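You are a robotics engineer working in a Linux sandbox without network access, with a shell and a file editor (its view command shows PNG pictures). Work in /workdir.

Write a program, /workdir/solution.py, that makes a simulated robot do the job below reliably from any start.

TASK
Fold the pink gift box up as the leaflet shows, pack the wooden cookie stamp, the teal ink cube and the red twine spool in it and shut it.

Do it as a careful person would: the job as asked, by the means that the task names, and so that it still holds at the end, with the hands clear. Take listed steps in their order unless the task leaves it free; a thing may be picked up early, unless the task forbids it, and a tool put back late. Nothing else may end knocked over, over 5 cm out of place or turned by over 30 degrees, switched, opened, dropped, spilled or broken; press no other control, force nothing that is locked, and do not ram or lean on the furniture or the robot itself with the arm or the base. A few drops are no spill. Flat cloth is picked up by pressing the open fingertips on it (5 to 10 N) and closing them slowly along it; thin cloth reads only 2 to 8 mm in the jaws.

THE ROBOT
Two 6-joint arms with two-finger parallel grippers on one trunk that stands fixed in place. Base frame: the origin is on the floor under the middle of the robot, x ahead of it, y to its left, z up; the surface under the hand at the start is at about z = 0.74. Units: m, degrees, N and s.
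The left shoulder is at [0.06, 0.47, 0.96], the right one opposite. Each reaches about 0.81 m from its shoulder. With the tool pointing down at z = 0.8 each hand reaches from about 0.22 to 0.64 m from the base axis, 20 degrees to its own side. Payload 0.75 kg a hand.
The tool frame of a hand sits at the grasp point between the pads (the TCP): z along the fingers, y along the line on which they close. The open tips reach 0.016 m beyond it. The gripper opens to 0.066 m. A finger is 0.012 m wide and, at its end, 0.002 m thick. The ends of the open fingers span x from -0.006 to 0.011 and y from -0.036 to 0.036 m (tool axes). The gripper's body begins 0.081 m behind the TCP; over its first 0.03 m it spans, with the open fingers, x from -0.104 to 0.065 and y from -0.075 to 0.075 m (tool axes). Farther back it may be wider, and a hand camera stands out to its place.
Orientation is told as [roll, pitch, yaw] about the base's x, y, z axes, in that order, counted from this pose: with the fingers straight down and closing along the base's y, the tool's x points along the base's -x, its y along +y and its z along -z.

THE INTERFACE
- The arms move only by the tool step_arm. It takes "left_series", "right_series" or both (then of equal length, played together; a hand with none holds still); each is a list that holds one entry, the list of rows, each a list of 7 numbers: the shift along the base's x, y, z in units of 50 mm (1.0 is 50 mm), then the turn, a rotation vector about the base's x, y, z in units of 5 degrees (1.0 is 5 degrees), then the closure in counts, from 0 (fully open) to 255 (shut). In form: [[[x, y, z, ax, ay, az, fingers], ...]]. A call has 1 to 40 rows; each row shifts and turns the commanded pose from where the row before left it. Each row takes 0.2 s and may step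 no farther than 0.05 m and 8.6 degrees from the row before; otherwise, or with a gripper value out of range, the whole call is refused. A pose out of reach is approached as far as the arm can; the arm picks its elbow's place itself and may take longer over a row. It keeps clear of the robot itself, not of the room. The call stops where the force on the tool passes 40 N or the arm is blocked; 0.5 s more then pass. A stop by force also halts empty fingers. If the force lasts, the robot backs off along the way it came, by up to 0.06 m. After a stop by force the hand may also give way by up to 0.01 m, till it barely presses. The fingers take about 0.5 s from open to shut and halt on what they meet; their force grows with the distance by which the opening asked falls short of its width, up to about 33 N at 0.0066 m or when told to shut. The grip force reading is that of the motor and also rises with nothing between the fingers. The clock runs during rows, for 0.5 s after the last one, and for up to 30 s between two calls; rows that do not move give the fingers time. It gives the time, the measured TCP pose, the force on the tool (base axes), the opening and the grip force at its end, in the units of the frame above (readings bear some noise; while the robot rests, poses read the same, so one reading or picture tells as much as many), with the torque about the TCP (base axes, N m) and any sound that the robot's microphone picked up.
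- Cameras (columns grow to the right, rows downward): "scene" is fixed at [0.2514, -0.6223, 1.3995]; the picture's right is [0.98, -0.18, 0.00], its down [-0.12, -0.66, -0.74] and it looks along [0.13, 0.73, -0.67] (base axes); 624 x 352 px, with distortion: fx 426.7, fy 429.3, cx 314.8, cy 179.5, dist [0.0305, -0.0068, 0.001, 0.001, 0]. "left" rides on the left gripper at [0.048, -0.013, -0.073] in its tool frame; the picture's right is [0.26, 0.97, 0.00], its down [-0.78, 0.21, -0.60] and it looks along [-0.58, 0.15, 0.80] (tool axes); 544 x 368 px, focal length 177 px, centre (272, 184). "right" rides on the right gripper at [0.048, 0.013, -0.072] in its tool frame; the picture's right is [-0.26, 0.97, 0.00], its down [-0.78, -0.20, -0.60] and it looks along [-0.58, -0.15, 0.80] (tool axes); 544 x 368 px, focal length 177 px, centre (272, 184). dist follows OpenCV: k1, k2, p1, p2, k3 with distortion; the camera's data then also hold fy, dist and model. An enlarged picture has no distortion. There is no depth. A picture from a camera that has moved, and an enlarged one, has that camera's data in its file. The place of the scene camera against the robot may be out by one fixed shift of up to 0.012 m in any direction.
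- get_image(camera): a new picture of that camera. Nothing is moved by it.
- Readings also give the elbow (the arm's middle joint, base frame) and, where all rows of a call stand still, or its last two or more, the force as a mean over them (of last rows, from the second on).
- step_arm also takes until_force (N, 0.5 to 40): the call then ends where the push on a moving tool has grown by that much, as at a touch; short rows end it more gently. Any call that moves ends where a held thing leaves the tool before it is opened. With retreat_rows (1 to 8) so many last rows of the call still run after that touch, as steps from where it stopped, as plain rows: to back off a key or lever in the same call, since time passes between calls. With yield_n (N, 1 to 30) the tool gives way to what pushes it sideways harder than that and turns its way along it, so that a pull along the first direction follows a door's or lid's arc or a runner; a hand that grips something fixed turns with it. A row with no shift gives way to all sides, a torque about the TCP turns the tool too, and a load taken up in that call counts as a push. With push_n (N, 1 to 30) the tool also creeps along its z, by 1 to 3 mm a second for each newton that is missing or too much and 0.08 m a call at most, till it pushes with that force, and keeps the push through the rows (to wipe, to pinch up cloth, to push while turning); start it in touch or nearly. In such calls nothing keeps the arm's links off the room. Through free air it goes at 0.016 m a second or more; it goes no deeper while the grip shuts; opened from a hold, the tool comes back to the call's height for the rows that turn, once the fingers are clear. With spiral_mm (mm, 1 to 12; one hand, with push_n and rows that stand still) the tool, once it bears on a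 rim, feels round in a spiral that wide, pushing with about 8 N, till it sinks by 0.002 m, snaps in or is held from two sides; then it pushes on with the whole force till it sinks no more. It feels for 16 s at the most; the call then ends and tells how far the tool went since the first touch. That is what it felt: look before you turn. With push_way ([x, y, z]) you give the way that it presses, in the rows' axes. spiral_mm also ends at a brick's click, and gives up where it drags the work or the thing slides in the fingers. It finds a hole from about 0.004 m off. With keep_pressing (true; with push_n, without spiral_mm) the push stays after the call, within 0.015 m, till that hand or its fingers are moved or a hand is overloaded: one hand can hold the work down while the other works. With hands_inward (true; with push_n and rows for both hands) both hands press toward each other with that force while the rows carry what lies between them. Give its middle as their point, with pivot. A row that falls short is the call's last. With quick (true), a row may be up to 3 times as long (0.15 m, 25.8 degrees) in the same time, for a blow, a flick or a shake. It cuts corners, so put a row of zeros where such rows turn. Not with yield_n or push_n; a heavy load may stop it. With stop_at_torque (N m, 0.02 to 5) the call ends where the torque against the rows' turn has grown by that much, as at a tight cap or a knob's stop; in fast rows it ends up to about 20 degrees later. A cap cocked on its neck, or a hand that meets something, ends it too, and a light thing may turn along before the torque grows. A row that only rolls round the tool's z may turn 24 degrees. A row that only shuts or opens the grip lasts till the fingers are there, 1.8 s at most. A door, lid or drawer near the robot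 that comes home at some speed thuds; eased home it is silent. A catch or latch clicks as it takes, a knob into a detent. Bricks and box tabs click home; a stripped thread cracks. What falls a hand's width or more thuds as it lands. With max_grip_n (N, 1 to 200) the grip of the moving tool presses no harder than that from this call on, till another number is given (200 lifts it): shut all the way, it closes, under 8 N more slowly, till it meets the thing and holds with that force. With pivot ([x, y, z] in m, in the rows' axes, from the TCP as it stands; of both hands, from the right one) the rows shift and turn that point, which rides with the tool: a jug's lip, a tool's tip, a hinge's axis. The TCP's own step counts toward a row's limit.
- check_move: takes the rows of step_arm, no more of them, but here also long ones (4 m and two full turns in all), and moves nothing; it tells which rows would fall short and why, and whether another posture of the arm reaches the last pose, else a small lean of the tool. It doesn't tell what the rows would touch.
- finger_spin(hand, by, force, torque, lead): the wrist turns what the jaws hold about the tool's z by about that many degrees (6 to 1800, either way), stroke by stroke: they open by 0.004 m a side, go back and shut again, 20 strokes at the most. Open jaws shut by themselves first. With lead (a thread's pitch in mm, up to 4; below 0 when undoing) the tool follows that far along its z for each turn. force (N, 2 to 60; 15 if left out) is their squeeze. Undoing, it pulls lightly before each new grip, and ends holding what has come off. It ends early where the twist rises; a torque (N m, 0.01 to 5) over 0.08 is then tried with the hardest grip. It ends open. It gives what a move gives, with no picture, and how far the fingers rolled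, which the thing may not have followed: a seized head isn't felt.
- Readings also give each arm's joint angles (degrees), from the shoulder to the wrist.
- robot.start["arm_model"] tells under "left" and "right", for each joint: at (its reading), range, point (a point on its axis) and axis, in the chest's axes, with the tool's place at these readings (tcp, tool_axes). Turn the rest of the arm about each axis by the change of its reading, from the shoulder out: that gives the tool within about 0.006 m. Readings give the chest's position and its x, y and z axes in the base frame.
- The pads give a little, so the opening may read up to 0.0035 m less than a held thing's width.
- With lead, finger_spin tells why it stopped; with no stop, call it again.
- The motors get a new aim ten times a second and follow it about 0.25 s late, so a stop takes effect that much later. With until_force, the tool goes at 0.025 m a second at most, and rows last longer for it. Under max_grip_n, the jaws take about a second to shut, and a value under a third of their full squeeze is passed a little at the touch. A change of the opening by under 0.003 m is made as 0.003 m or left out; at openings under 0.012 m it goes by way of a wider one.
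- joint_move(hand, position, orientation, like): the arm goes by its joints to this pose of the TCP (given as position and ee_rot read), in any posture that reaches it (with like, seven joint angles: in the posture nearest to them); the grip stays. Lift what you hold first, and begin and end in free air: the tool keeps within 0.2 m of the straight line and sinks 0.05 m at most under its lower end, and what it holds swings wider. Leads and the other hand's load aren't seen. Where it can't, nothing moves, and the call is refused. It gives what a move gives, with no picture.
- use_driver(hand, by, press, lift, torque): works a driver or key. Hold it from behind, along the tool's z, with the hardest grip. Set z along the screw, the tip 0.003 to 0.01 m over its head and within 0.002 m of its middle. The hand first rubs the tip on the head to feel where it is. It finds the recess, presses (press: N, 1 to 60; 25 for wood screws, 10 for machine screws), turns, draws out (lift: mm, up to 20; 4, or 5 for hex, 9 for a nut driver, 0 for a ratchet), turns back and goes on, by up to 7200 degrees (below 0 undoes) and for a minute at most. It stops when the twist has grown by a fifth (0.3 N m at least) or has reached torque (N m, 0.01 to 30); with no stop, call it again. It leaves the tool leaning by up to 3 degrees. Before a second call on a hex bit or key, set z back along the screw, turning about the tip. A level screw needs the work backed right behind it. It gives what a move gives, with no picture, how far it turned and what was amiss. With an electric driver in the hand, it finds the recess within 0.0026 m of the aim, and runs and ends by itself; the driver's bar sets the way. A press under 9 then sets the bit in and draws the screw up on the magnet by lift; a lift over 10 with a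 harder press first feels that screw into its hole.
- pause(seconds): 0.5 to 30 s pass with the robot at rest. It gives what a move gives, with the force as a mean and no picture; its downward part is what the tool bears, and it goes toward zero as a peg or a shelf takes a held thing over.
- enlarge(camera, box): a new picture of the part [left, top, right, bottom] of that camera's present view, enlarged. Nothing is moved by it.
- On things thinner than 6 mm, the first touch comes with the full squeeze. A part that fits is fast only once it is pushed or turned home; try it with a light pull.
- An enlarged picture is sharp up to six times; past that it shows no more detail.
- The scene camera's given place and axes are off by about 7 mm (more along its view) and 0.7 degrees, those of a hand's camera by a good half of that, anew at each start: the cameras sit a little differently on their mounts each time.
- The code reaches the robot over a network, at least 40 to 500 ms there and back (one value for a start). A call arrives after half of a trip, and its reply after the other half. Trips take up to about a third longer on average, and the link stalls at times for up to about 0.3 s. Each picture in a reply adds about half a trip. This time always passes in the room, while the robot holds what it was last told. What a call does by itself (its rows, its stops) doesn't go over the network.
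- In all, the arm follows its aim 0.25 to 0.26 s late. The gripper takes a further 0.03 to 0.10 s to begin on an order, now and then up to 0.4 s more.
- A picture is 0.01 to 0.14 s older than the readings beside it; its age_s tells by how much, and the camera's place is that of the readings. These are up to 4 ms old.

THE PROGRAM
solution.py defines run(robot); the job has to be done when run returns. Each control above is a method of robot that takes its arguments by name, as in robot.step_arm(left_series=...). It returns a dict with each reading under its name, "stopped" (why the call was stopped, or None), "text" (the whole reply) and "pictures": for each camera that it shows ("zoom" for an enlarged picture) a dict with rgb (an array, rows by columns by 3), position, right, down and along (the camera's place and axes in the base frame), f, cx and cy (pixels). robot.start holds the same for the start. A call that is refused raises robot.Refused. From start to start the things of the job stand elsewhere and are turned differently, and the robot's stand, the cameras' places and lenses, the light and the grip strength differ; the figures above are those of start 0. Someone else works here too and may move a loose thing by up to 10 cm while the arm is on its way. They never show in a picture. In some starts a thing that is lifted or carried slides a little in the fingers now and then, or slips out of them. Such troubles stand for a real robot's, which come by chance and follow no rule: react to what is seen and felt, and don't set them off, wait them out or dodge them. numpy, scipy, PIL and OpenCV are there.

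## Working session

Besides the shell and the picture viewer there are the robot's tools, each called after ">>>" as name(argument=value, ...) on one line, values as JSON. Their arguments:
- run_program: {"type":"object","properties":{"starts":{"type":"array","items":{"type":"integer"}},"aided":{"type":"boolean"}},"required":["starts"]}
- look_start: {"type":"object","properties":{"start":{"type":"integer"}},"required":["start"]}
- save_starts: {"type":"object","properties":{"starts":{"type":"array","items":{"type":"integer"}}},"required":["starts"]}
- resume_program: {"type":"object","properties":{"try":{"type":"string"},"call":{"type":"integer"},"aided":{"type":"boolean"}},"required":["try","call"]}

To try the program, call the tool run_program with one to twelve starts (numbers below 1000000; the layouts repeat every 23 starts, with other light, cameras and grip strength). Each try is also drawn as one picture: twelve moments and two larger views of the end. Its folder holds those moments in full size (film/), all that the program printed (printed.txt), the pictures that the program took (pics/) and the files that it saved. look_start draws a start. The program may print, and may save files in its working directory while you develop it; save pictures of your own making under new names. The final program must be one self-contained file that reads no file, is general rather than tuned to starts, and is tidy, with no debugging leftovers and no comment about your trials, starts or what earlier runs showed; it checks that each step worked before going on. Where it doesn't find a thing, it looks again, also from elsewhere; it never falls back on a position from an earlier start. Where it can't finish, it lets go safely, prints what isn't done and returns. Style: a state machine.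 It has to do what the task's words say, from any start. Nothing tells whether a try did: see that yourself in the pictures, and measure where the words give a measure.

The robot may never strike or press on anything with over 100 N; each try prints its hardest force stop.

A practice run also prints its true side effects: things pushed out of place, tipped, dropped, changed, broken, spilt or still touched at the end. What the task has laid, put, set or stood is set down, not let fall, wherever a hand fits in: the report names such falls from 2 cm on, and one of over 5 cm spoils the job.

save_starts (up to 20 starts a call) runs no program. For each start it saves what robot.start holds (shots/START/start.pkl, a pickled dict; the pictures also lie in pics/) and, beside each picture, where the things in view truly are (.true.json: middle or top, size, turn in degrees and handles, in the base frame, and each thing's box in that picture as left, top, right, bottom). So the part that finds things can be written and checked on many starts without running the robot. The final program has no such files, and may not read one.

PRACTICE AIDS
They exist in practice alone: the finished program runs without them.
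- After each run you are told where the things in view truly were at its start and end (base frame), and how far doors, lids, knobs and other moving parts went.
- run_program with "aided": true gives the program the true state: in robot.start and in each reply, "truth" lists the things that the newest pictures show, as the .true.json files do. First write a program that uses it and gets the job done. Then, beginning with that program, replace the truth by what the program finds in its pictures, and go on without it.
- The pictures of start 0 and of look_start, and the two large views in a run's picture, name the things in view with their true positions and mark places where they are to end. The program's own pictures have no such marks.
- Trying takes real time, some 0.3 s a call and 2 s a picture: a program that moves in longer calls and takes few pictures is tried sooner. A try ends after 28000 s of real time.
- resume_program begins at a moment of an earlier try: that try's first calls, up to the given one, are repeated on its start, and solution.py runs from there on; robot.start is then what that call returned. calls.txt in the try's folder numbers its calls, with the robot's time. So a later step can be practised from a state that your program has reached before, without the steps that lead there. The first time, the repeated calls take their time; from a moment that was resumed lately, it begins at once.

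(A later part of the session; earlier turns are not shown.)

View /workdir/runs/090_start75/film.png

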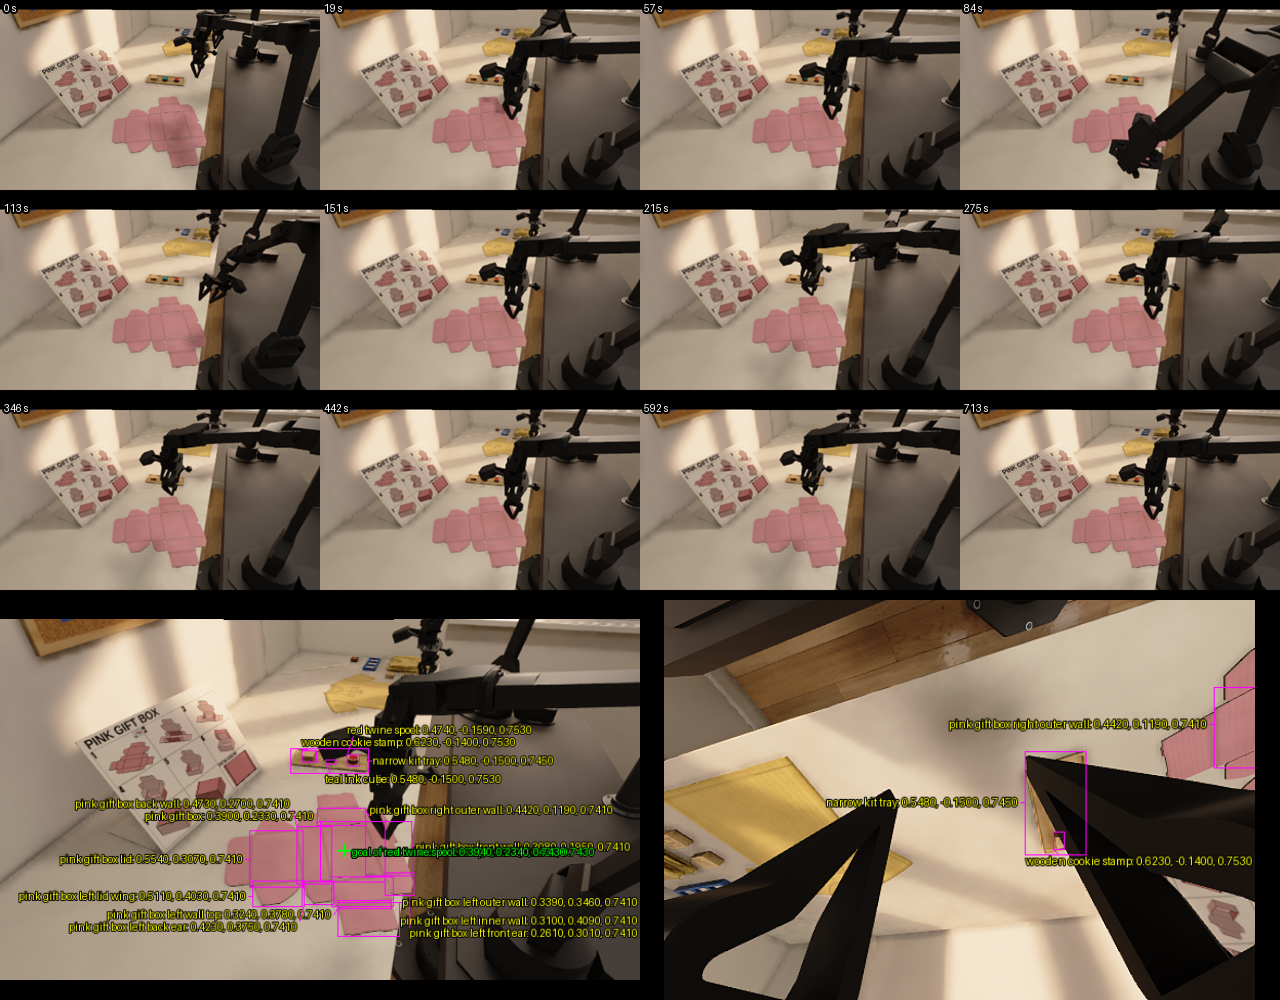

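```bash
cd /workdir; cat src/d_vision.py; python3 - <<'P'
import cv2,numpy as np
a=[cv2.imread(f'runs/090_start75/pics/{n}_right.png') for n in ('073','079','094','104')]
cv2.imwrite('tmp/a.png',np.vstack([np.hstack(a[:2]),np.hstack(a[2:])]))
P
```

```text
class View:
    """A picture with its camera; a hand's view keeps the arm's reading for later correction."""

    def __init__(self, picture, arm=None):
        self.rgb = picture["rgb"].astype(np.float32)
        self.focal = np.array([picture["f"], picture.get("fy", picture["f"])])
        self.centre = np.array([picture["cx"], picture["cy"]]) - 0.5
        self.dist = picture.get("dist", np.zeros(5))
        axes = np.column_stack([picture["right"], picture["down"], picture["along"]])
        self.pose = frame(picture["position"], Rotation.from_matrix(axes).as_matrix())
        self.arm = arm
        if arm:
            self.q = arm.q.copy()
            self.seat = inverse(arm.chain.forward(self.q)) @ self.pose
            self.pose = self.corrected(arm.offset, arm.mount)
        self.white = self.table_colour()
        self.colour = cv2.GaussianBlur(self.rgb, (0, 0), 0.6) / self.white
        red, green, blue = self.colour.transpose(2, 0, 1)
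        pink = (red + 0.8 * blue - 1.8 * green - 0.045 * np.maximum(1 - red, 0)) / (red + green + blue + 0.1) / 0.115
        glare = (self.rgb[..., 0] > 249) & (self.rgb[..., 1] < 243)
        self.pink = np.clip(np.where(glare, np.maximum(pink, (blue - 1.02 * green) / 0.075), pink), -0.15, 1)
        dark = cv2.morphologyEx((self.colour.max(-1) < 0.36).astype(np.uint8), cv2.MORPH_OPEN, np.ones((5, 5)))
        self.blind = cv2.dilate(cv2.morphologyEx(dark, cv2.MORPH_CLOSE, np.ones((11, 11))), np.ones((7, 7)))
        self.evidence = np.where(self.blind, 0, self.pink - 0.45)

    def table_colour(self):
        pixels = self.rgb[::4, ::4].reshape(-1, 3) + 1
        red, green, blue = pixels.T
        pale = (green > 90) & (red < 1.18 * green) & (red > 0.95 * green) & (blue > 0.76 * green) & (red < 252)
        return np.median(pixels[pale], 0) if pale.sum() > 200 else np.array([195, 184, 166], np.float32)

    def corrected(self, offset, mount):
        seat = frame(self.seat[:3, 3] + mount[:3], rotation(mount[3:]) @ self.seat[:3, :3])
        return self.arm.chain.forward(self.q + offset) @ seat

    def riding(self, tip):
        """The camera's frame when its hand's fingertips are elsewhere."""
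        return tip @ inverse(self.arm.chain.forward(self.q + self.arm.offset)) @ self.pose

    def project(self, points, pose=None):
        """Pixels of points in the base frame."""
        pose = self.pose if pose is None else pose
        local = (points - pose[:3, 3]) @ pose[:3, :3]
        flat = local[..., :2] / np.maximum(local[..., 2:], 1e-3)
        r2 = np.minimum((flat ** 2).sum(-1, keepdims=True), 2.0)
        return self.centre + self.focal * flat * (1 + self.dist[0] * r2 + self.dist[1] * r2 ** 2)

    def sample(self, image, pixels, outside=0.0):
        return map_coordinates(image, [pixels[..., 1], pixels[..., 0]], np.float32, order=1, cval=outside)

    def shows(self, pixels):
        return self.sample(self.blind, pixels, 1) < 0.5


def units(vectors):
    return vectors / (np.linalg.norm(vectors, axis=-1, keepdims=True) + 1e-12)


def dots(a, b):
    return (a * b).sum(-1)


def first_hits(carton, eye, points):
    """How far beyond each point the line of sight through it first meets the box."""
    shares = np.full(len(points), np.inf)
    for name, (normals, distances) in BORDERS.items():
        back = inverse(carton.panel(name))
        start, way = apply(back, eye), (points - eye) @ back[:3, :3].T
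        share = -start[2] / (way[:, 2] + 1e-12)
        inside = ((start[:2] + share[:, None] * way[:, :2]) @ normals.T - distances).max(1) < 0
        shares = np.where(inside & (share > 0), np.minimum(share, shares), shares)
    return (shares - 1) * np.linalg.norm(points - eye, axis=1)


class Rims:
    """The borders at which a view should show the box's pink ending: against the room, or at the pale cut edge."""

    def __init__(self, view, carton, pose=None, names=PANELS, anywhere=False):
        self.view, pose = view, view.pose if pose is None else pose
        eye, chosen = pose[:3, 3], np.isin(RIM_PANELS, [list(PANELS).index(name) for name in names])
        self.panels, self.local, cut = RIM_PANELS[chosen], RIM_POINTS[chosen], RIM_CUT[chosen]
        axes = np.array([carton.panel(name)[:3, :3] for name in PANELS])[self.panels]
        points, normals, faces = self.points(carton), dots(axes, RIM_NORMALS[chosen, None]), axes[..., 2]
        sight, tangents = units(eye - points), cross(faces, normals)
        across = units(cross(sight, tangents))
        across *= np.sign(dots(across, normals))[:, None]
        shift = np.where(cut[:, None], np.sign(dots(faces, sight))[:, None] * faces, across) * CARD / 2
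        points = points + shift
        depth = (points - eye) @ pose[:3, 2]
        pixel = depth[:, None] / view.focal[0]
        strip = cut * (dots(normals, sight) > 0) * np.abs(dots(faces, across)) * CARD
        rays = np.concatenate([points, points - 2 * pixel * across, points + (2.5 * pixel + strip[:, None]) * across])
        here, inside, outside = first_hits(carton, eye, rays).reshape(3, -1)
        pixels = view.project(points, pose)
        along = view.project(points + 1e-4 * tangents, pose) - pixels
        out = units(along[:, ::-1] * [1, -1])
        out *= np.sign(dots(view.project(points + 1e-4 * across, pose) - pixels, out))[:, None]
        good = (depth > 0.03) & (here > -0.004) & np.isfinite(inside) & (anywhere | view.shows(pixels))
        good &= (np.isinf(outside) | (strip > 1.3 * pixel[:, 0])) & (cut | (np.abs(dots(faces, sight)) > 0.1))
        self.local = self.local + dots(axes.transpose(0, 2, 1), shift[:, None])
        self.pixels, self.out, self.across = pixels, out, across
        self.keep(good)

    def keep(self, chosen):
        for name in ("panels", "local", "pixels", "out", "across"):
            setattr(self, name, getattr(self, name)[chosen])

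    def points(self, carton):
        frames = np.array([carton.panel(name) for name in PANELS])[self.panels]
        return dots(frames[:, :3, :3], self.local[:, None]) + frames[:, :3, 3]

    def drops(self, reach):
        """Pixel offsets across the borders, and how much the pink falls off at each."""
        steps = np.arange(-reach - 2.5, reach + 2.6, 0.5)
        line = self.pixels[:, None] + self.out[:, None] * steps[:, None]
        pink = self.view.sample(self.view.pink, line)
        return steps[3:-3], (pink[:, :-6] - pink[:, 6:]) * self.view.shows(line[:, 3:-3])

    def support(self, reach=1.5):
        """For each point, from 0 to 1, how well the picture bears it out."""
        steps, drops = self.drops(reach)
        return np.clip(drops[:, np.abs(steps) <= reach].max(1) / 0.4, 0, 1)

    def snap(self, reach):
        """Move the pixels to the borders that the picture shows nearby, and drop those without one."""
        steps, drops = self.drops(reach)
        rows = np.arange(len(drops))[:, None]
        best = 2 + (np.minimum(drops, 0.6) * np.exp(-(steps / (2 * reach)) ** 2))[:, 2:-2].argmax(1)
        near = np.clip(best[:, None] + np.arange(-4, 5), 0, len(steps) - 1)
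        peak = drops[rows, near].max(1)
        weights = np.maximum(drops[rows, near] - 0.4 * peak[:, None], 1e-6)
        self.pixels = self.pixels + self.out * (dots(weights, steps[near]) / weights.sum(1))[:, None]
        self.keep(peak > 0.25)
        return self

    def misses(self, carton, pose):
        return dots(self.view.project(self.points(carton), pose) - self.pixels, self.out)


def robust_fit(residuals, start, spread, scale, rounds=6, prior=None):
    """Gauss-Newton with outlier weights and a prior of the given spread."""
    x = np.array(start, float)
    prior = x.copy() if prior is None else prior
    for _ in range(rounds):
        miss = residuals(x)
        jac = np.column_stack([(residuals(x + 1e-5 * e) - miss) / 1e-5 for e in np.eye(len(x))])
        weight = 1 / (1 + (miss / scale) ** 2) / scale ** 2
        normal = jac.T @ (jac * weight[:, None]) + np.diag(1 / spread ** 2)
        x -= np.linalg.solve(normal, jac.T @ (weight * miss) + (x - prior) / spread ** 2)
    return x


def drifted(pose, drift):
    return frame(pose[:3, 3] + drift[:3], rotation(drift[3:]) @ pose[:3, :3])


def lock_on(view, carton):
    """The borders of the flat blank in one view, found by letting its camera drift toward them."""
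    drift = np.zeros(6)
    carton = sweep([view], sweep([view], carton, PANELS, 0.06, 12, 0.012), PANELS, 0.015, 4.5, 0.005)
    for reach in (14, 7, 3):
        rims = Rims(view, carton, drifted(view.pose, drift)).snap(reach)
        if len(rims.pixels) < 25:
            return None
        drift = robust_fit(lambda x: rims.misses(carton, drifted(view.pose, x)), drift,
                           np.r_[[0.004] * 3, [0.03] * 3], max(0.5, reach / 4), 4, np.zeros(6))
    return rims if np.median(np.abs(rims.misses(carton, drifted(view.pose, drift)))) < 0.5 else None


def calibrate(arms, found, place):
    """Fit joint offsets, camera mounts and the blank's place to its borders in many views; gives place and misfit."""
    slot = {arm: 3 + 13 * k for k, arm in enumerate(arms)}
    x = np.concatenate([place] + [np.r_[arm.offset, arm.mount, 0] for arm in arms])
    prior = np.r_[place, np.zeros(13 * len(arms))]
    per_arm = np.r_[np.radians([0.5, 0.5, 0.5, 2, 2, 2]), [0.004] * 3, np.radians([0.4] * 3), 0.5]
    spread = np.concatenate([[0.05, 0.05, 0.2]] + [per_arm] * len(arms))

    def misses(x):
        blank, own = Carton(x[:3]), {arm: x[first:] for arm, first in slot.items()}
        return np.concatenate([rims.misses(blank, rims.view.corrected(*own[rims.view.arm][:12].reshape(2, 6)))
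                               + own[rims.view.arm][12] for rims in found])

    for scale in (8, 2, 0.8):
        x = robust_fit(misses, x, spread, scale, 3, prior)
    for arm, first in slot.items():
        offset, arm.mount = x[first:first + 12].reshape(2, 6)
        arm.aim, arm.offset = arm.aim + offset - arm.offset, offset
    return x[:3], np.median(np.abs(misses(x)))


def sweep(views, carton, names, span, spin, step):
    """The place, within a span (m) and a spin (degrees), at which the pink in some views suits the box best."""
    shifts, yaws = np.arange(-span, span + 1e-6, step), np.arange(-spin, spin + 1e-6, 300 * step)
    grid = np.array(list(product(shifts, shifts, [0])))
    scores = np.zeros((len(yaws), len(grid)))
    for view in views:
        rims = Rims(view, carton, names=names, anywhere=True)
        rims.keep(slice(None, None, 3))
        points = rims.points(carton) - carton.base[:3, 3]
        for k, yaw in enumerate(yaws):
            for s in (1, -1):
                probes = (points - s * 0.7 * step * rims.across) @ turn(Z, yaw).T + carton.base[:3, 3]
                scores[k] += s * view.sample(view.evidence, view.project(probes + grid[:, None])).sum(1)
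    k, best = np.unravel_index(scores.argmax(), scores.shape)
    return Carton(carton.place + [*grid[best, :2], np.radians(yaws[k])], carton.angles)


def silhouette(view, carton):
    mask = np.zeros(view.pink.shape, np.uint8)
    for name, panel in PANELS.items():
        corners = apply(carton.panel(name), np.c_[panel[3], np.zeros(len(panel[3]))] * MM)
        if ((corners - view.pose[:3, 3]) @ view.pose[:3, 2]).min() > 0.01:
            cv2.fillConvexPoly(mask, np.round(view.project(corners) * 4).astype(np.int32), 1, shift=2)
    return mask


def scan(views, carton, name, angles):
    """The box with one crease at that of some angles which the views bear out best, by its borders and its area."""
    def score(angle):
        bent = carton.bent({name: angle})
        return sum((Rims(view, bent, names=carton.shown).support(2) - 0.45).sum()
                   + (silhouette(view, bent) * view.evidence).sum() / 40 for view in views)

    expected = carton.angles[name]
    return carton.bent({name: max(angles, key=lambda angle: score(angle) - abs(angle - expected) / 15)})


def refine(views, carton, names, reaches):
    """Fit the place and the angles of the named panels to their borders; each camera may be a little off."""
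    free = [name for name in names if name != "base"]
    prior = np.r_[carton.place, [carton.angles[name] for name in free], np.zeros(3 * len(views))]
    spread = np.r_[0.004, 0.004, 0.03, [PLAY.get(name.split()[-1], 1.5) for name in free], [0.0002] * 3 * len(views)]

    def state(x):
        poses = [frame(drift) @ view.pose for view, drift in zip(views, x[3 + len(free):].reshape(-1, 3))]
        return Carton(x[:3], carton.angles | dict(zip(free, x[3:]))), poses

    def misses(x):
        box, poses = state(x)
        return np.concatenate([rims.misses(box, pose) for rims, pose in zip(found, poses)])

    x = prior
    for reach in reaches:
        box, poses = state(x)
        found = [Rims(view, box, pose, names).snap(reach) for view, pose in zip(views, poses)]
        x = robust_fit(misses, x, spread, max(0.7, reach / 3), 3, prior)
    return state(x)[0]


PLAY = {"outer": 1.0, "top": 0.3, "inner": 0.3, "lid": 1.5, "back": 3, "front": 2.5, "wing": 4, "tuck": 1.0}


def agreement(views, carton, names, reach=2):
    """The share of the named panels' borders that the views bear out, and how many points they could show."""
    support = np.concatenate([Rims(view, carton, names=names).support(reach) for view in views])
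    return support.sum() / max(len(support), 1), len(support)


def unexplained(views, carton):
    """The share of the pink around the box that its silhouette does not cover."""
    inside = outside = 1
    for view in views:
        pink, mask = (view.evidence > 0.15).astype(np.uint8), silhouette(view, carton)
        patches = cv2.connectedComponents(cv2.erode(pink, np.ones((3, 3))))[1]
        joined = np.isin(patches, patches[mask > 0]) & (patches > 0)
        inside, outside = inside + joined.sum(), outside + (joined > cv2.dilate(mask, np.ones((7, 7)))).sum()
    return outside / inside


def track(views, carton, doubts):
    """Find the box again: first its place, by the panels that are sure, then each doubtful crease within its range.
    Gives how well the views bear it out, and the box."""
    unsure = [kin for name in doubts for kin in family(name)]
    sure, found = [name for name in carton.shown if name not in unsure], []
    for search, enough in ((None, 0.7), ((0.13, 45, 0.013), 0.3), ((0.21, 180, 0.015), 0)):
        box = sweep(views, carton, sure, *search) if search else carton
        fits = [refine(views, sweep(views, box, sure, 0.016, 6, 0.004), sure, (8, 5, 3)), refine(views, box, sure, (4, 3))]
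        box = max(fits, key=lambda fit: agreement(views, fit, sure, 1)[0] - unexplained(views, fit))
        for name in list(doubts) * min(len(doubts), 2):
            box = scan(views, box, name, np.arange(doubts[name][0], doubts[name][1] + 1, 5))
        box = refine(views, box, box.shown, (5, 3, 2))
        found.append((agreement(views, box, box.shown)[0] - 2 * unexplained(views, box), box))
        if max(share for share, _ in found) > enough:
            break
    return max(found, key=lambda pair: pair[0])


def vagueness(lens, pose, carton, names):
    """How poorly a camera at this pose would tell the box's place and the angles of the named creases."""
    rims = Rims(lens, carton, pose, carton.shown)
    changes = [carton.moved(carton.place + step) for step in np.diag([MM, MM, 0.008])]
    changes += [carton.bent({name: carton.angles[name] + 2}) for name in names]
    jac = np.column_stack([rims.misses(change, pose) for change in changes])
    return np.trace(np.linalg.inv(jac.T @ jac + 0.1 * np.eye(len(changes))))
```

View /workdir/tmp/a.png

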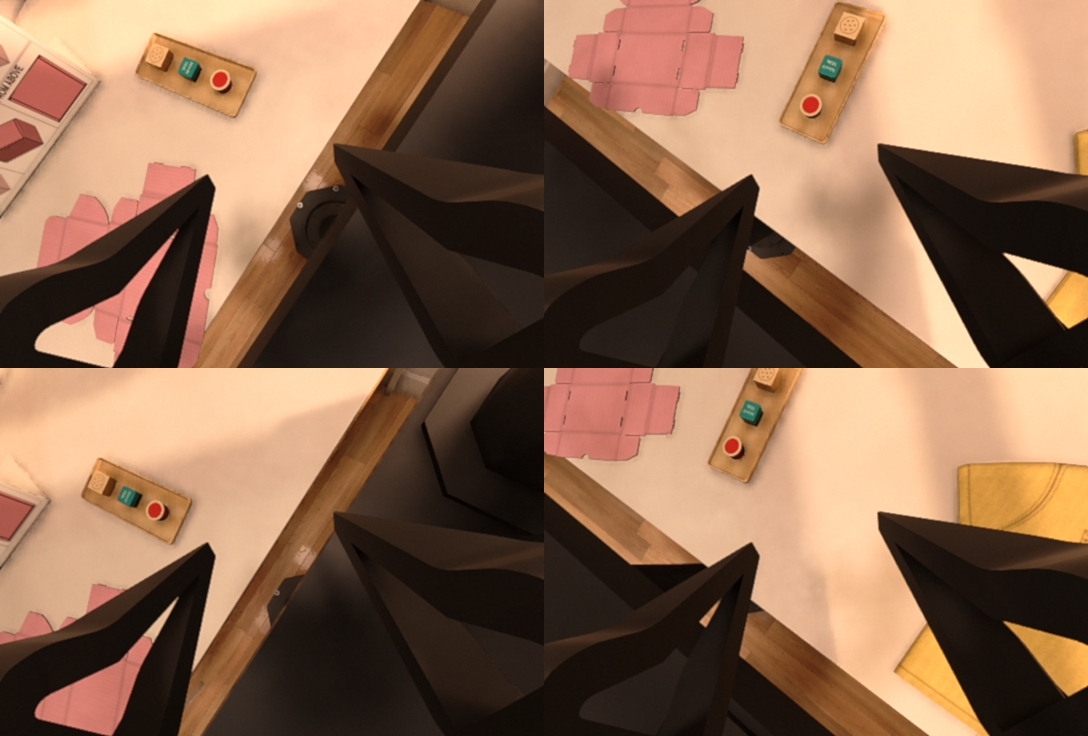

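```bash
cd /workdir; cat dev/dv.py; cat > dev/white.py <<'P'
import glob,cv2,numpy as np,sys,re
def old(rgb):
    pixels = rgb[::4, ::4].reshape(-1, 3) + 1
    red, green, blue = pixels.T
    pale = (green > 90) & (red < 1.18 * green) & (red > 0.95 * green) & (blue > 0.76 * green) & (red < 252)
    return (np.median(pixels[pale], 0) if pale.sum() > 200 else np.array([195, 184, 166], np.float32)), pale.sum()
seen=set()
for d in sorted(glob.glob('runs/0[6-9]*_start*'),reverse=True):
    s=int(d.split('start')[1])
    if s in seen: continue
    out=[]
    for cam in ('left','right'):
        fs=sorted(glob.glob(f'{d}/pics/0[0-6]*_{cam}.png'))[2:9]
        if len(fs)<5: break
        ws=[old(cv2.imread(f)[...,::-1].astype(np.float32)) for f in fs]
        w=np.array([x[0] for x in ws]); 
        out.append(f"{cam[0]} r/g {np.median(w[:,0]/w[:,1]):.3f} b/g {np.median(w[:,2]/w[:,1]):.3f} g {np.median(w[:,1]):3.0f} n {int(np.median([x[1] for x in ws])):5d}")
    if len(out)==2: seen.add(s); print(f"{s:3d} L{s%23:2d}",' | '.join(out))
P
python3 dev/white.py | sort -k2,3 | head -90; python3 - <<'P'
import cv2,numpy as np
a=cv2.imread('/workdir/runs/090_start75/pics/079_right.png')[...,::-1].astype(float)
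for n,(x,y) in dict(table=(240,150),table2=(380,100),sun=(470,100),stamp=(306,25),tray=(275,88),pink=(110,60),shadow=(290,200)).items():
    p=a[y-2:y+3,x-2:x+3].mean((0,1)); print(n,p.round(),(p/p[1]).round(3))
P
```

```text
"""Development harness: loads the source parts, logs calls."""
import glob, pickle, sys, os, time
for _f in sorted(glob.glob('/workdir/src/[a-x]_*.py')): exec(compile(open(_f).read(),_f,'exec'))
from lab import montage
np.set_printoptions(precision=2,suppress=True,linewidth=200)
SHORT=lambda n:n.replace('pink gift box ','').replace('pink gift box','box').replace('left ','L').replace('right ','R').replace(' wall','').replace(' ','_')
class Logged:
    def __init__(s,robot): s.r=robot; s.start=robot.start; s.Refused=robot.Refused; s.log=[('start',{},robot.start)]; s.T={}; s.n=0; s.note(robot.start)
    def note(s,r):
        s.seen={SHORT(t['name']):t for t in r.get('truth',[])}; s.T.update(s.seen)
    def __getattr__(s,name):
        def f(**kw):
            r=getattr(s.r,name)(**kw); s.log.append((name,kw,r)); s.n+=1; s.note(r)
            if r.get('stopped'): print('  [%d]'%s.n,r['stopped'].split(';')[0].replace('stopped in ','')[:90])
            if 'out of reach' in r.get('text',''): print('  [%d] REACH'%s.n,r['text'].split('out of reach')[1].split('(')[1].split('\n')[0][:80])
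            for k in r:
                if k=='heard' and type(s.r).__name__!='Fake': print('  [%d] SOUND'%s.n,k,r[k])
            return r
        return f
    def angles(s): return ' '.join('%s=%.1f'%(n,t['now']) for n,t in s.seen.items() if 'now' in t and abs(t['now'])>.25)+(' | box %s yaw %.0f tilt %s'%(s.seen['box']['centre'],s.seen['box']['yaw']+90,s.seen['box']['tilt']) if 'box' in s.seen else '')
    def save(s): pickle.dump(s.log,open('log.pkl','wb'))
def zoom_at(B,sc,P,size):
    v=View(sc); (u,w_),d=v.project(np.array(P,float)); w=size*v.focal[0]/d/2; h=w*352/624
    u=np.clip(u,w,624-w); w_=np.clip(w_,h,352-h)
    return B.call('enlarge',camera='scene',box=[float(x) for x in(u-w,w_-h,u+w,w_+h)])['pictures']['zoom']
def pics(run,sel=None):
    log=load_log(run)
    return [p['rgb'] for l in log[1:] for k,p in l[2].get('pictures',{}).items() if sel is None or k in sel]
def lastrun(): return sorted(glob.glob('/workdir/runs/*'))[-1]
os.makedirs('/workdir/ckpt',exist_ok=True)
def checkpoint(name,R,B,**extra):
    pickle.dump((B.arms,extra,R.n,R.T),open('/workdir/ckpt/%s.pkl'%name,'wb')); print('CKPT',name,os.path.basename(os.getcwd()),R.n)
def tray_block(t): return (lying(*t['centre'][:2],np.radians(t['yaw'])),np.array([.05,.125,.024]))
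def restore(name,robot):
    R=Logged(robot); arms,extra,R.n,T=pickle.load(open('/workdir/ckpt/%s.pkl'%name,'rb')); R.T={**T,**R.T}
    B=Body.__new__(Body); B.clicks=0; B.robot=R; B.arms=arms; B.left,B.right=arms['left'],arms['right']
    for a in arms.values():
        a.chain.upright=a.chain.links(np.zeros(6))
        if not hasattr(a,'astray'): a.astray=True
        if not hasattr(a,'strain'): a.strain=np.zeros(6); a.push=np.zeros(3)
    B.blocks=[tray_block(R.T['narrow_kit_tray'])] if 'narrow_kit_tray' in R.T else []
    return R,B,extra
def hand(box,p,az,tilt,roll=0):
    """tip at p (mm, box frame, z from table); body leans toward azimuth az by tilt; roll 0: closing line in the lean plane."""
    return box@frame(np.array(p,float)*MM,turn(Z,az)@turn(Y,tilt)@turn(Z,roll-90)@DOWN)
def finger(T,gap,which=1):
    """pose such that the finger at tool y=which*gap/2 has its inner tip edge at T."""
    return T@frame([0,-which*gap/2,0])
def rel(box,arm): return apply(inverse(box),arm.pose[:3,3])*1e3
def cal_quick(R,B):
    b=R.T['box']; place=np.array([*b['centre'][:2],np.radians(b['yaw']+90)]); box=lying(*place); views=[]
    B.move(B.left,[frame([.33,.35,.95],DOWN)],.2)
    for arm,sg in((B.right,-1),(B.left,1)):
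        E=[]
        for (x,y,z,yaw,tx,ty) in [(0,60,180,-45,0,0),(0,90,130,-90,10,0),(30,100,110,-20,-30,0),(60,120,150,-120,-20,10),(-10,60,100,30,-20,0),(50,150,90,-70,-45,0),(0,80,120,10,0,-25),(80,60,140,-60,-15,25)]:
            if sg<0: y+=20; tx-=12
            T=box@frame(np.array([x,sg*y,z])*MM,turn(X,sg*tx)@turn(Y,ty)@turn(Z,sg*yaw)@DOWN)
            try: B.move(arm,[T],.15)
            except Trouble as e: continue
            B.call('pause',seconds=.5); views.append(B.look(arm.side)); E.append((arm.pose-arm.target)[:3,3])
        arm.command[:3,3]+=np.mean(E,0); print('err',np.mean(E,0)*1e3,np.std(E,0)*1e3)
        B.move(arm,[frame([.35,sg*.3,.95],DOWN)],.2)
    place,med,used=calibrate([B.left,B.right],views,place); print(place*[1e3,1e3,57.3],med,len(used))
    return place
def true_box(R,place0,b0):
    b=R.T['box']; 
    if 'Lfront_ear' in R.seen and 0: pass
    return lying(place0[0]+b['centre'][0]-b0['centre'][0],place0[1]+b['centre'][1]-b0['centre'][1],place0[2]+np.radians(b['yaw']-b0['yaw']))
CENTRES={'front':(-90.3,0),'back':(90.6,0),'lid':(179.3,0),'tuck':(265.5,0),'base':(0,0)}
for _s,_k in(('left',1),('right',-1)):
    for _n,_c in {'front ear':(-89.1,116.2),'back ear':(89.1,116.2),'outer':(0,124.9),'top':(0,159.8),'inner':(0,194.1),'wing':(180,106)}.items(): CENTRES[_s+' '+_n]=(_c[0],_k*_c[1])
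def tname(n): return {'tuck':'tuck_flap','base':'box'}.get(n) or n.replace('left ','L').replace('right ','R').replace('wing','lid_wing').replace('top','wall_top').replace(' ','_')
def truth(R,gauge=None):
    ang={n:R.T[tname(n)]['now'] for n in PANELS if n!='base' and tname(n) in R.T}
    b=R.seen.get('box',R.T['box']); c=Carton([0,0,0],ang); names=[n for n in PANELS if tname(n) in R.seen and all(p is None or tname(p) in R.seen for p in chain_of(n))]
    if len(names)<3: x=np.r_[b['centre'][:2],np.radians(b['yaw']+90)]
    else:
        A=np.array([apply(c.panel(n),np.r_[CENTRES[n],0]*MM)[:2] for n in names]); W=np.array([R.seen[tname(n)]['centre'][:2] for n in names])
        a,w=A-A.mean(0),W-W.mean(0); yaw=np.arctan2((a[:,0]*w[:,1]-a[:,1]*w[:,0]).sum(),(a*w).sum())
        x=np.r_[W.mean(0)-rotation([0,0,yaw])[:2,:2]@A.mean(0),yaw]
    if gauge is not None:
        x=np.r_[apply(gauge,[x[0],x[1],0])[:2],x[2]+np.arctan2(gauge[1,0],gauge[0,0])]
    return Carton(x,ang)
def chain_of(n):
    p=PANELS[n][0]
    return [] if p in(None,'base') else [p]+chain_of(p)
def gauge_of(R,place): return lying(*place)@inverse(truth(R).base)
def brief(R):
    c=truth(R); b=R.seen.get('box',{})
    return ' '.join('%s=%.0f'%(n,t['now']) for n,t in R.seen.items() if 'now' in t and abs(t['now'])>1.5)+' |%.0f %.0f %.1f'%tuple(c.place*[1e3,1e3,57.3])+(' tilt%d'%b['tilt'] if b.get('tilt') else '')
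ABBR={'front':'F','back':'B','lid':'lid','tuck':'tuck'}
for _s in('left','right'):
    for _n,_a in{'front ear':'fe','back ear':'be','outer':'o','top':'t','inner':'i','wing':'w'}.items(): ABBR[_s+' '+_n]=_s[0].upper()+_a
class Eye:
    """see(tag): pictures from some cameras, prints the merged truth, gives the true carton"""
    def __init__(s,R,B,G): s.R,s.B,s.G=R,B,G; s.last={}
    def __call__(s,tag='',cams=('scene',),full=False):
        seen={}
        for c in cams: s.B.look(c); seen.update(s.R.seen)
        ex=getattr(s,'expect',None)
        if ex:
            for n,a in ex.angles.items():
                if n!='base' and tname(n) not in seen and tname(n) in s.R.T: s.R.T[tname(n)]=dict(s.R.T[tname(n)],now=a)
        s.expect=None; s.R.seen=seen; c=truth(s.R,s.G); b=seen.get('box',{}); out=[]
        for n,a in c.angles.items():
            if n in ABBR and tname(n) in seen and (full and abs(a)>1.5 or abs(a-s.last.get(n,0))>1.5): out.append('%s=%.0f'%(ABBR[n],a)); s.last[n]=a
        print('[%d]'%s.R.n,tag,' '.join(out),'|%.0f %.0f %.1f'%tuple(c.place*[1e3,1e3,57.3]),'tilt%d'%b['tilt'] if b.get('tilt') else '')
        return c
ALL=('scene','left','right')
_body_call=Body.call
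def _snap_call(self,name,**kw):
    r=_body_call(self,name,**kw); R=self.robot
    if isinstance(R,Logged): R.__dict__.setdefault('states',{})[R.n]=pickle.dumps((self.arms,R.T))
    return r
Body.call=_snap_call
def _save(s):
    for k in range(0,len(s.log),150): pickle.dump(s.log[k:k+150],open('log%02d.pkl'%(k//150),'wb'))
    pickle.dump((s.__dict__.get('states',{}),s.__dict__.get('E',{})),open('states.pkl','wb'))
Logged.save=_save
def resume(run,n,robot):
    """state after call n of a run; R.E = extras dict that is saved with every run"""
    states,E=pickle.load(open(glob.glob('/workdir/runs/%03d_*'%run)[0]+'/states.pkl','rb')); arms,T=pickle.loads(states[n])
    pickle.dump((arms,E,n,T),open('/workdir/ckpt/_tmp.pkl','wb')); R,B,E=restore('_tmp',robot); R.E=E
    return R,B,E

_choose=Body.choose
def why(B,arm,course,carton,touched=()):
    """posture cost and the tightest places of a course"""
    cost,P=arm.chain.postures([s.pose for s in course]); o=B.other(arm)
    C=np.array([arm_balls(arm,q,s.gap) for q,s in zip(P,course)]); rooms={}
    for n in PANELS if carton else ():
        if n not in touched:
            b,h=carton.beside(n,C); rooms[n]=np.hypot(np.maximum(b,0),h)-CARD/2
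    rooms['other']=(cdist(C.reshape(-1,3),arm_balls(o,o.aim,o.gap))-ARM_RADII).min(1).reshape(len(P),-1)-.012
    rooms['table']=np.where(ARM_RADII>.01,C[...,2]-TABLE,1)
    A=np.array([arm_balls(arm,q-arm.offset,OPEN_GAP) for q in P]); rooms['stand']=np.maximum(A[...,0]-STAND[0],A[...,2]-STAND[1])-GUARD
    for k,(p,h) in enumerate(B.blocks): rooms['block%d'%k]=(np.abs(apply(inverse(p),C))-h).max(-1)
    def part(j): return 'fing%d'%-(HAND_BALLS[j,2]*1e3) if j<36 else 'rail' if j<46 else 'd405' if j<54 else 'cam' if j<56 else 'body' if j<59 else 'arm'
    out=[]
    for n,r in rooms.items():
        r=r-ARM_RADII; i,j=np.unravel_index(r.argmin(),r.shape); out.append((r.min(),'%s/%s@%d:%.0f'%(n,part(j),i,r.min()*1e3)))
    d=[np.linalg.norm(np.subtract(*arm.chain.links(x)[1][[4,1]])) for x in P]
    slack=np.degrees(np.minimum(P-arm.chain.limits[:,0],arm.chain.limits[:,1]-P)).min()
    return 'post %.2f (d%.2f pitch%.0f slack%.0f) '%(cost,max(d),np.degrees(np.abs(P[:,4])).min(),slack)+' '.join(t for r,t in sorted(out)[:3] if r<.012)
def _loud_choose(self,arm,courses,carton,touched=(),still=None):
    r=_choose(self,arm,courses,carton,touched,still)
    if self.cost>.9 and isinstance(self.robot,Logged) and sys._getframe(1).f_code.co_name=='travel': print('  cost %.1f'%self.cost,arm.side,list(touched)[:1],why(self,arm,r[0],carton,touched))
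    return r
Body.choose=_loud_choose
def trace_steps(R,B,G,arm,stances,names,ref,speed=.04):
    """one call per stance; prints angles, box place, tip in the ref frame (mm), lag and force"""
    for k,st in enumerate(stances):
        B.go({arm:[st]},speed); c=truth(R,G); I=inverse(ref)
        print(k,' '.join('%s=%.0f'%(ABBR[n],R.seen[tname(n)]['now']) for n in names if tname(n) in R.seen),'|%.0f %.0f %.0f'%tuple(c.place*[1e3,1e3,57.3]),
              'tip',np.round(apply(I,arm.pose[:3,3])*1e3).astype(int),'lag',np.round(I[:3,:3]@(arm.pose-arm.target)[:3,3]*1e3).astype(int),'F',np.round(I[:3,:3]@arm.force).astype(int),'g%.0f'%(arm.gap*1e3))

def load_log(d): return [l for f in sorted(glob.glob(d+'/log*.pkl')) for l in pickle.load(open(f,'rb'))]
def real(robot): return type(robot).__name__!='Fake'
def rundir(r):
    "'67.3' = run 67 start 3"
    a,*b=str(r).split('.'); return glob.glob('/workdir/runs/%03d_start%s'%(int(a),b[0] if b else '*'))[0]
_route=Body.route
def _loud_route(self,arm,goal,gap,carton):
    path=_route(self,arm,goal,gap,carton); room=self.clearances(arm,[arm.aim]+path,[gap]*(len(path)+1),carton); k=room.argmin()
    if room[k]<min(.006,room[0]-.003,room[-1]-.003): print('  route',arm.side,'%d/%d'%(k,len(path)),why(self,arm,[Stance(arm.chain.forward(path[k-1]),gap)],carton).split(') ')[1])
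    return path
Body.route=_loud_route
_transfer=transfer
def transfer(body,arm,course):
    J=next(f.f_locals['self'] for f in map(sys._getframe,(1,2,3,4,5,6,7)) if 'self' in f.f_locals); print('    ',arm.side,(course.place[0].pose[:2,3]*1e3).round(),why(body,arm,course,J.carton)); return _transfer(body,arm,course)
 23 L 0 l r/g 1.057 b/g 0.937 g 159 n  5157 | r r/g 1.076 b/g 0.919 g 160 n  4808
 69 L 0 l r/g 1.062 b/g 0.879 g 168 n  5099 | r r/g 1.061 b/g 0.889 g 186 n  4800
 24 L 1 l r/g 1.064 b/g 0.895 g 188 n  4882 | r r/g 1.057 b/g 0.913 g 157 n  4711
 47 L 1 l r/g 1.070 b/g 0.889 g 178 n  4381 | r r/g 1.109 b/g 0.859 g 175 n  4414
 70 L 1 l r/g 1.063 b/g 0.904 g 165 n  3066 | r r/g 1.034 b/g 0.920 g 160 n  4293
 25 L 2 l r/g 1.107 b/g 0.865 g 153 n  3820 | r r/g 1.062 b/g 0.874 g 158 n  3522
 71 L 2 l r/g 1.059 b/g 0.909 g 185 n  4487 | r r/g 1.091 b/g 0.892 g 165 n  5517
 26 L 3 l r/g 1.022 b/g 0.921 g 207 n  5017 | r r/g 0.991 b/g 0.955 g 224 n  4953
 49 L 3 l r/g 1.079 b/g 0.921 g 146 n  4142 | r r/g 1.056 b/g 0.917 g 147 n  4759
 72 L 3 l r/g 1.080 b/g 0.898 g 176 n  4056 | r r/g 1.098 b/g 0.894 g 179 n  4918
 27 L 4 l r/g 1.086 b/g 0.844 g 162 n  3510 | r r/g 1.093 b/g 0.853 g 174 n  3734
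 50 L 4 l r/g 1.086 b/g 0.913 g 184 n  4354 | r r/g 1.156 b/g 0.888 g 159 n  3691
 73 L 4 l r/g 1.036 b/g 0.946 g 148 n  3560 | r r/g 1.046 b/g 0.934 g 152 n  4062
 28 L 5 l r/g 1.047 b/g 0.947 g 190 n  5497 | r r/g 1.087 b/g 0.919 g 176 n  5648
 51 L 5 l r/g 1.095 b/g 0.893 g 173 n  4950 | r r/g 0.994 b/g 0.938 g 161 n  6133
 74 L 5 l r/g 1.044 b/g 0.885 g 174 n  5367 | r r/g 1.085 b/g 0.860 g 161 n  5502
 29 L 6 l r/g 1.105 b/g 0.854 g 172 n  4410 | r r/g 1.091 b/g 0.871 g 159 n  5081
 52 L 6 l r/g 1.101 b/g 0.902 g 192 n  3846 | r r/g 1.054 b/g 0.896 g 202 n  5626
 75 L 6 l r/g 1.106 b/g 0.877 g 170 n  3690 | r r/g 1.060 b/g 0.902 g 184 n     1
 30 L 7 l r/g 1.072 b/g 0.859 g 178 n  4909 | r r/g 1.134 b/g 0.837 g 187 n  3902
 76 L 7 l r/g 1.101 b/g 0.897 g 159 n  4887 | r r/g 1.054 b/g 0.929 g 185 n  5100
 31 L 8 l r/g 1.037 b/g 0.947 g 188 n  4241 | r r/g 1.034 b/g 0.939 g 184 n  3924
 54 L 8 l r/g 1.035 b/g 0.917 g 156 n  4468 | r r/g 1.057 b/g 0.895 g 166 n  4034
 77 L 8 l r/g 1.078 b/g 0.879 g 166 n  5311 | r r/g 1.061 b/g 0.883 g 159 n  4422
 32 L 9 l r/g 1.057 b/g 0.880 g 165 n  4782 | r r/g 1.071 b/g 0.903 g 175 n  5760
 55 L 9 l r/g 1.088 b/g 0.872 g 167 n  5273 | r r/g 1.042 b/g 0.880 g 192 n  4563
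 78 L 9 l r/g 1.131 b/g 0.884 g 168 n  4528 | r r/g 1.090 b/g 0.910 g 189 n  5446
 56 L10 l r/g 1.048 b/g 0.901 g 165 n  3976 | r r/g 1.061 b/g 0.899 g 164 n  4899
 11 L11 l r/g 1.124 b/g 0.913 g 193 n  3019 | r r/g 1.036 b/g 0.952 g 193 n  5020
 34 L11 l r/g 1.070 b/g 0.917 g 174 n  3493 | r r/g 1.023 b/g 0.936 g 171 n  4205
 57 L11 l r/g 1.040 b/g 0.897 g 158 n  3929 | r r/g 1.064 b/g 0.885 g 188 n  4508
 35 L12 l r/g 1.118 b/g 0.883 g 156 n  4209 | r r/g 1.059 b/g 0.899 g 198 n  4681
 58 L12 l r/g 1.072 b/g 0.938 g 167 n  3756 | r r/g 1.043 b/g 0.944 g 169 n  4110
 36 L13 l r/g 1.028 b/g 0.926 g 158 n  3846 | r r/g 1.071 b/g 0.912 g 153 n  4554
 59 L13 l r/g 1.088 b/g 0.876 g 172 n  4073 | r r/g 1.096 b/g 0.887 g 177 n  4436
 14 L14 l r/g 1.092 b/g 0.891 g 174 n  4064 | r r/g 1.066 b/g 0.904 g 167 n  4621
 60 L14 l r/g 1.052 b/g 0.909 g 176 n  4259 | r r/g 1.044 b/g 0.906 g 170 n  4282
 38 L15 l r/g 1.103 b/g 0.834 g 163 n  4704 | r r/g 1.073 b/g 0.841 g 165 n  4539
 39 L16 l r/g 0.995 b/g 0.930 g 187 n  5561 | r r/g 1.057 b/g 0.884 g 175 n  5032
 62 L16 l r/g 1.043 b/g 0.926 g 184 n  5062 | r r/g 1.090 b/g 0.896 g 161 n  5264
 40 L17 l r/g 1.068 b/g 0.870 g 142 n  4489 | r r/g 1.060 b/g 0.896 g 202 n  3072
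 63 L17 l r/g 1.125 b/g 0.878 g 174 n  3980 | r r/g 1.028 b/g 0.904 g 197 n  3200
 41 L18 l r/g 1.046 b/g 0.944 g 200 n  4141 | r r/g 1.048 b/g 0.913 g 178 n  4607
 64 L18 l r/g 0.967 b/g 0.917 g 204 n  3517 | r r/g 1.066 b/g 0.868 g 170 n  5313
 42 L19 l r/g 1.067 b/g 0.892 g 172 n  4548 | r r/g 0.973 b/g 0.948 g 184 n  5873
 65 L19 l r/g 1.073 b/g 0.886 g 199 n  4339 | r r/g 1.097 b/g 0.876 g 190 n  4710
table [237. 191. 154.] [1.242 1.    0.808]
table2 [255. 221. 177.] [1.151 1.    0.8  ]
sun [255. 213. 167.] [1.199 1.    0.785]
stamp [237. 167. 108.] [1.415 1.    0.643]
tray [185. 124.  69.] [1.486 1.    0.558]
pink [226. 133. 120.] [1.695 1.    0.898]
shadow [191. 148. 118.] [1.29  1.    0.794]
```

```bash
cd /workdir; cat > dev/white.py <<'P'
import glob,cv2,numpy as np,sys,re
def old(rgb):
    pixels = rgb[::4, ::4].reshape(-1, 3) + 1
    red, green, blue = pixels.T
    pale = (green > 90) & (red < 1.18 * green) & (red > 0.95 * green) & (blue > 0.76 * green) & (red < 252)
    return (np.median(pixels[pale], 0) if pale.sum() > 200 else np.array([195, 184, 166], np.float32)), pale.sum()
def new(rgb):
    pixels = rgb[::4, ::4].reshape(-1, 3) + 1
    red, green, blue = pixels.T
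    warmth = red / green
    pale = (green > 90) & (red < 252) & (0.85 < warmth) & (warmth < 1.45) & (blue > 0.8 * green / warmth ** 0.5)
    if pale.sum() < 200: return np.array([195, 184, 166], np.float32),0
    pale &= warmth < 1.16 * np.sort(warmth[pale])[min(400, pale.sum() // 2)]
    return np.median(pixels[pale], 0), pale.sum()
if __name__=='__main__':
  for d in sorted(glob.glob('runs/090_start*'))+sorted(glob.glob('runs/088_start*')):
    out=[]
    for cam in ('left','right'):
        ims=[cv2.imread(f)[...,::-1].astype(np.float32) for f in sorted(glob.glob(f'{d}/pics/*_{cam}.png'))]
        def dev(f,gain=(1,1,1)):
            w=np.array([f(np.minimum(i*gain,255))[0] for i in ims])/gain; c=np.log(w[:,[0,2]]/w[:,1:2]); return c
        o,n=dev(old),dev(new); m=np.median(n,0)
        out.append('%s n%2d old %.3f new %.3f warm %.3f cool %.3f'%(cam[0],len(ims),np.abs(o-m).max(),np.abs(n-m).max(),np.abs(dev(new,np.array([1.15,1,.88]))-m).max(),np.abs(dev(new,np.array([.9,1,1.12]))-m).max()))
    print(d[5:],' | '.join(out))
P
python3 dev/white.py; grep -n -i "stop\|force" runs/090_start73/calls.txt | head -20; head -3 runs/090_start73/calls.txt
```

```text
090_start69 l n69 old 0.022 new 0.026 warm 0.024 cool 0.026 | r n20 old 0.020 new 0.014 warm 0.016 cool 0.031
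090_start70 l n68 old 0.010 new 0.010 warm 0.015 cool 0.011 | r n20 old 0.010 new 0.010 warm 0.011 cool 0.029
090_start71 l n77 old 0.020 new 0.020 warm 0.039 cool 0.021 | r n26 old 0.012 new 0.012 warm 0.013 cool 0.018
090_start72 l n68 old 0.027 new 0.020 warm 0.027 cool 0.020 | r n20 old 0.018 new 0.018 warm 0.028 cool 0.020
090_start73 l n89 old 0.015 new 0.015 warm 0.014 cool 0.016 | r n23 old 0.010 new 0.024 warm 0.011 cool 0.043
090_start74 l n74 old 0.054 new 0.053 warm 0.036 cool 0.058 | r n20 old 0.033 new 0.034 warm 0.032 cool 0.036
090_start75 l n34 old 0.015 new 0.015 warm 0.025 cool 0.012 | r n29 old 0.178 new 0.022 warm 0.318 cool 0.023
090_start76 l n68 old 0.015 new 0.011 warm 0.013 cool 0.017 | r n20 old 0.013 new 0.010 warm 0.012 cool 0.011
090_start77 l n77 old 0.032 new 0.028 warm 0.029 cool 0.031 | r n20 old 0.030 new 0.030 warm 0.029 cool 0.037
090_start78 l n67 old 0.026 new 0.053 warm 0.051 cool 0.050 | r n21 old 0.027 new 0.027 warm 0.029 cool 0.035
088_start25 l n27 old 0.035 new 0.035 warm 0.035 cool 0.035 | r n10 old 0.009 new 0.009 warm 0.010 cool 0.010
088_start30 l n114 old 0.021 new 0.021 warm 0.022 cool 0.022 | r n60 old 0.025 new 0.028 warm 0.033 cool 0.030
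088_start34 l n27 old 0.013 new 0.010 warm 0.013 cool 0.011 | r n10 old 0.009 new 0.009 warm 0.007 cool 0.010
088_start36 l n71 old 0.024 new 0.027 warm 0.021 cool 0.026 | r n31 old 0.021 new 0.021 warm 0.028 cool 0.021
088_start38 l n81 old 0.019 new 0.016 warm 0.027 cool 0.017 | r n28 old 0.014 new 0.014 warm 0.011 cool 0.019
088_start39 l n69 old 0.026 new 0.024 warm 0.022 cool 0.025 | r n20 old 0.014 new 0.014 warm 0.019 cool 0.020
088_start42 l n70 old 0.014 new 0.020 warm 0.017 cool 0.020 | r n27 old 0.033 new 0.027 warm 0.010 cool 0.055
088_start47 l n124 old 0.014 new 0.015 warm 0.019 cool 0.014 | r n66 old 0.016 new 0.016 warm 0.015 cool 0.018
088_start50 l n68 old 0.019 new 0.017 warm 0.026 cool 0.018 | r n21 old 0.011 new 0.018 warm 0.019 cool 0.018
088_start51 l n77 old 0.015 new 0.032 warm 0.016 cool 0.033 | r n20 old 0.012 new 0.012 warm 0.012 cool 0.013
088_start54 l n68 old 0.015 new 0.012 warm 0.016 cool 0.014 | r n21 old 0.012 new 0.012 warm 0.013 cool 0.014
088_start56 l n68 old 0.014 new 0.014 warm 0.013 cool 0.015 | r n20 old 0.014 new 0.011 warm 0.010 cool 0.012
1 1.2 s pause
2 1.7 s get_image
3 3.5 s pause
```

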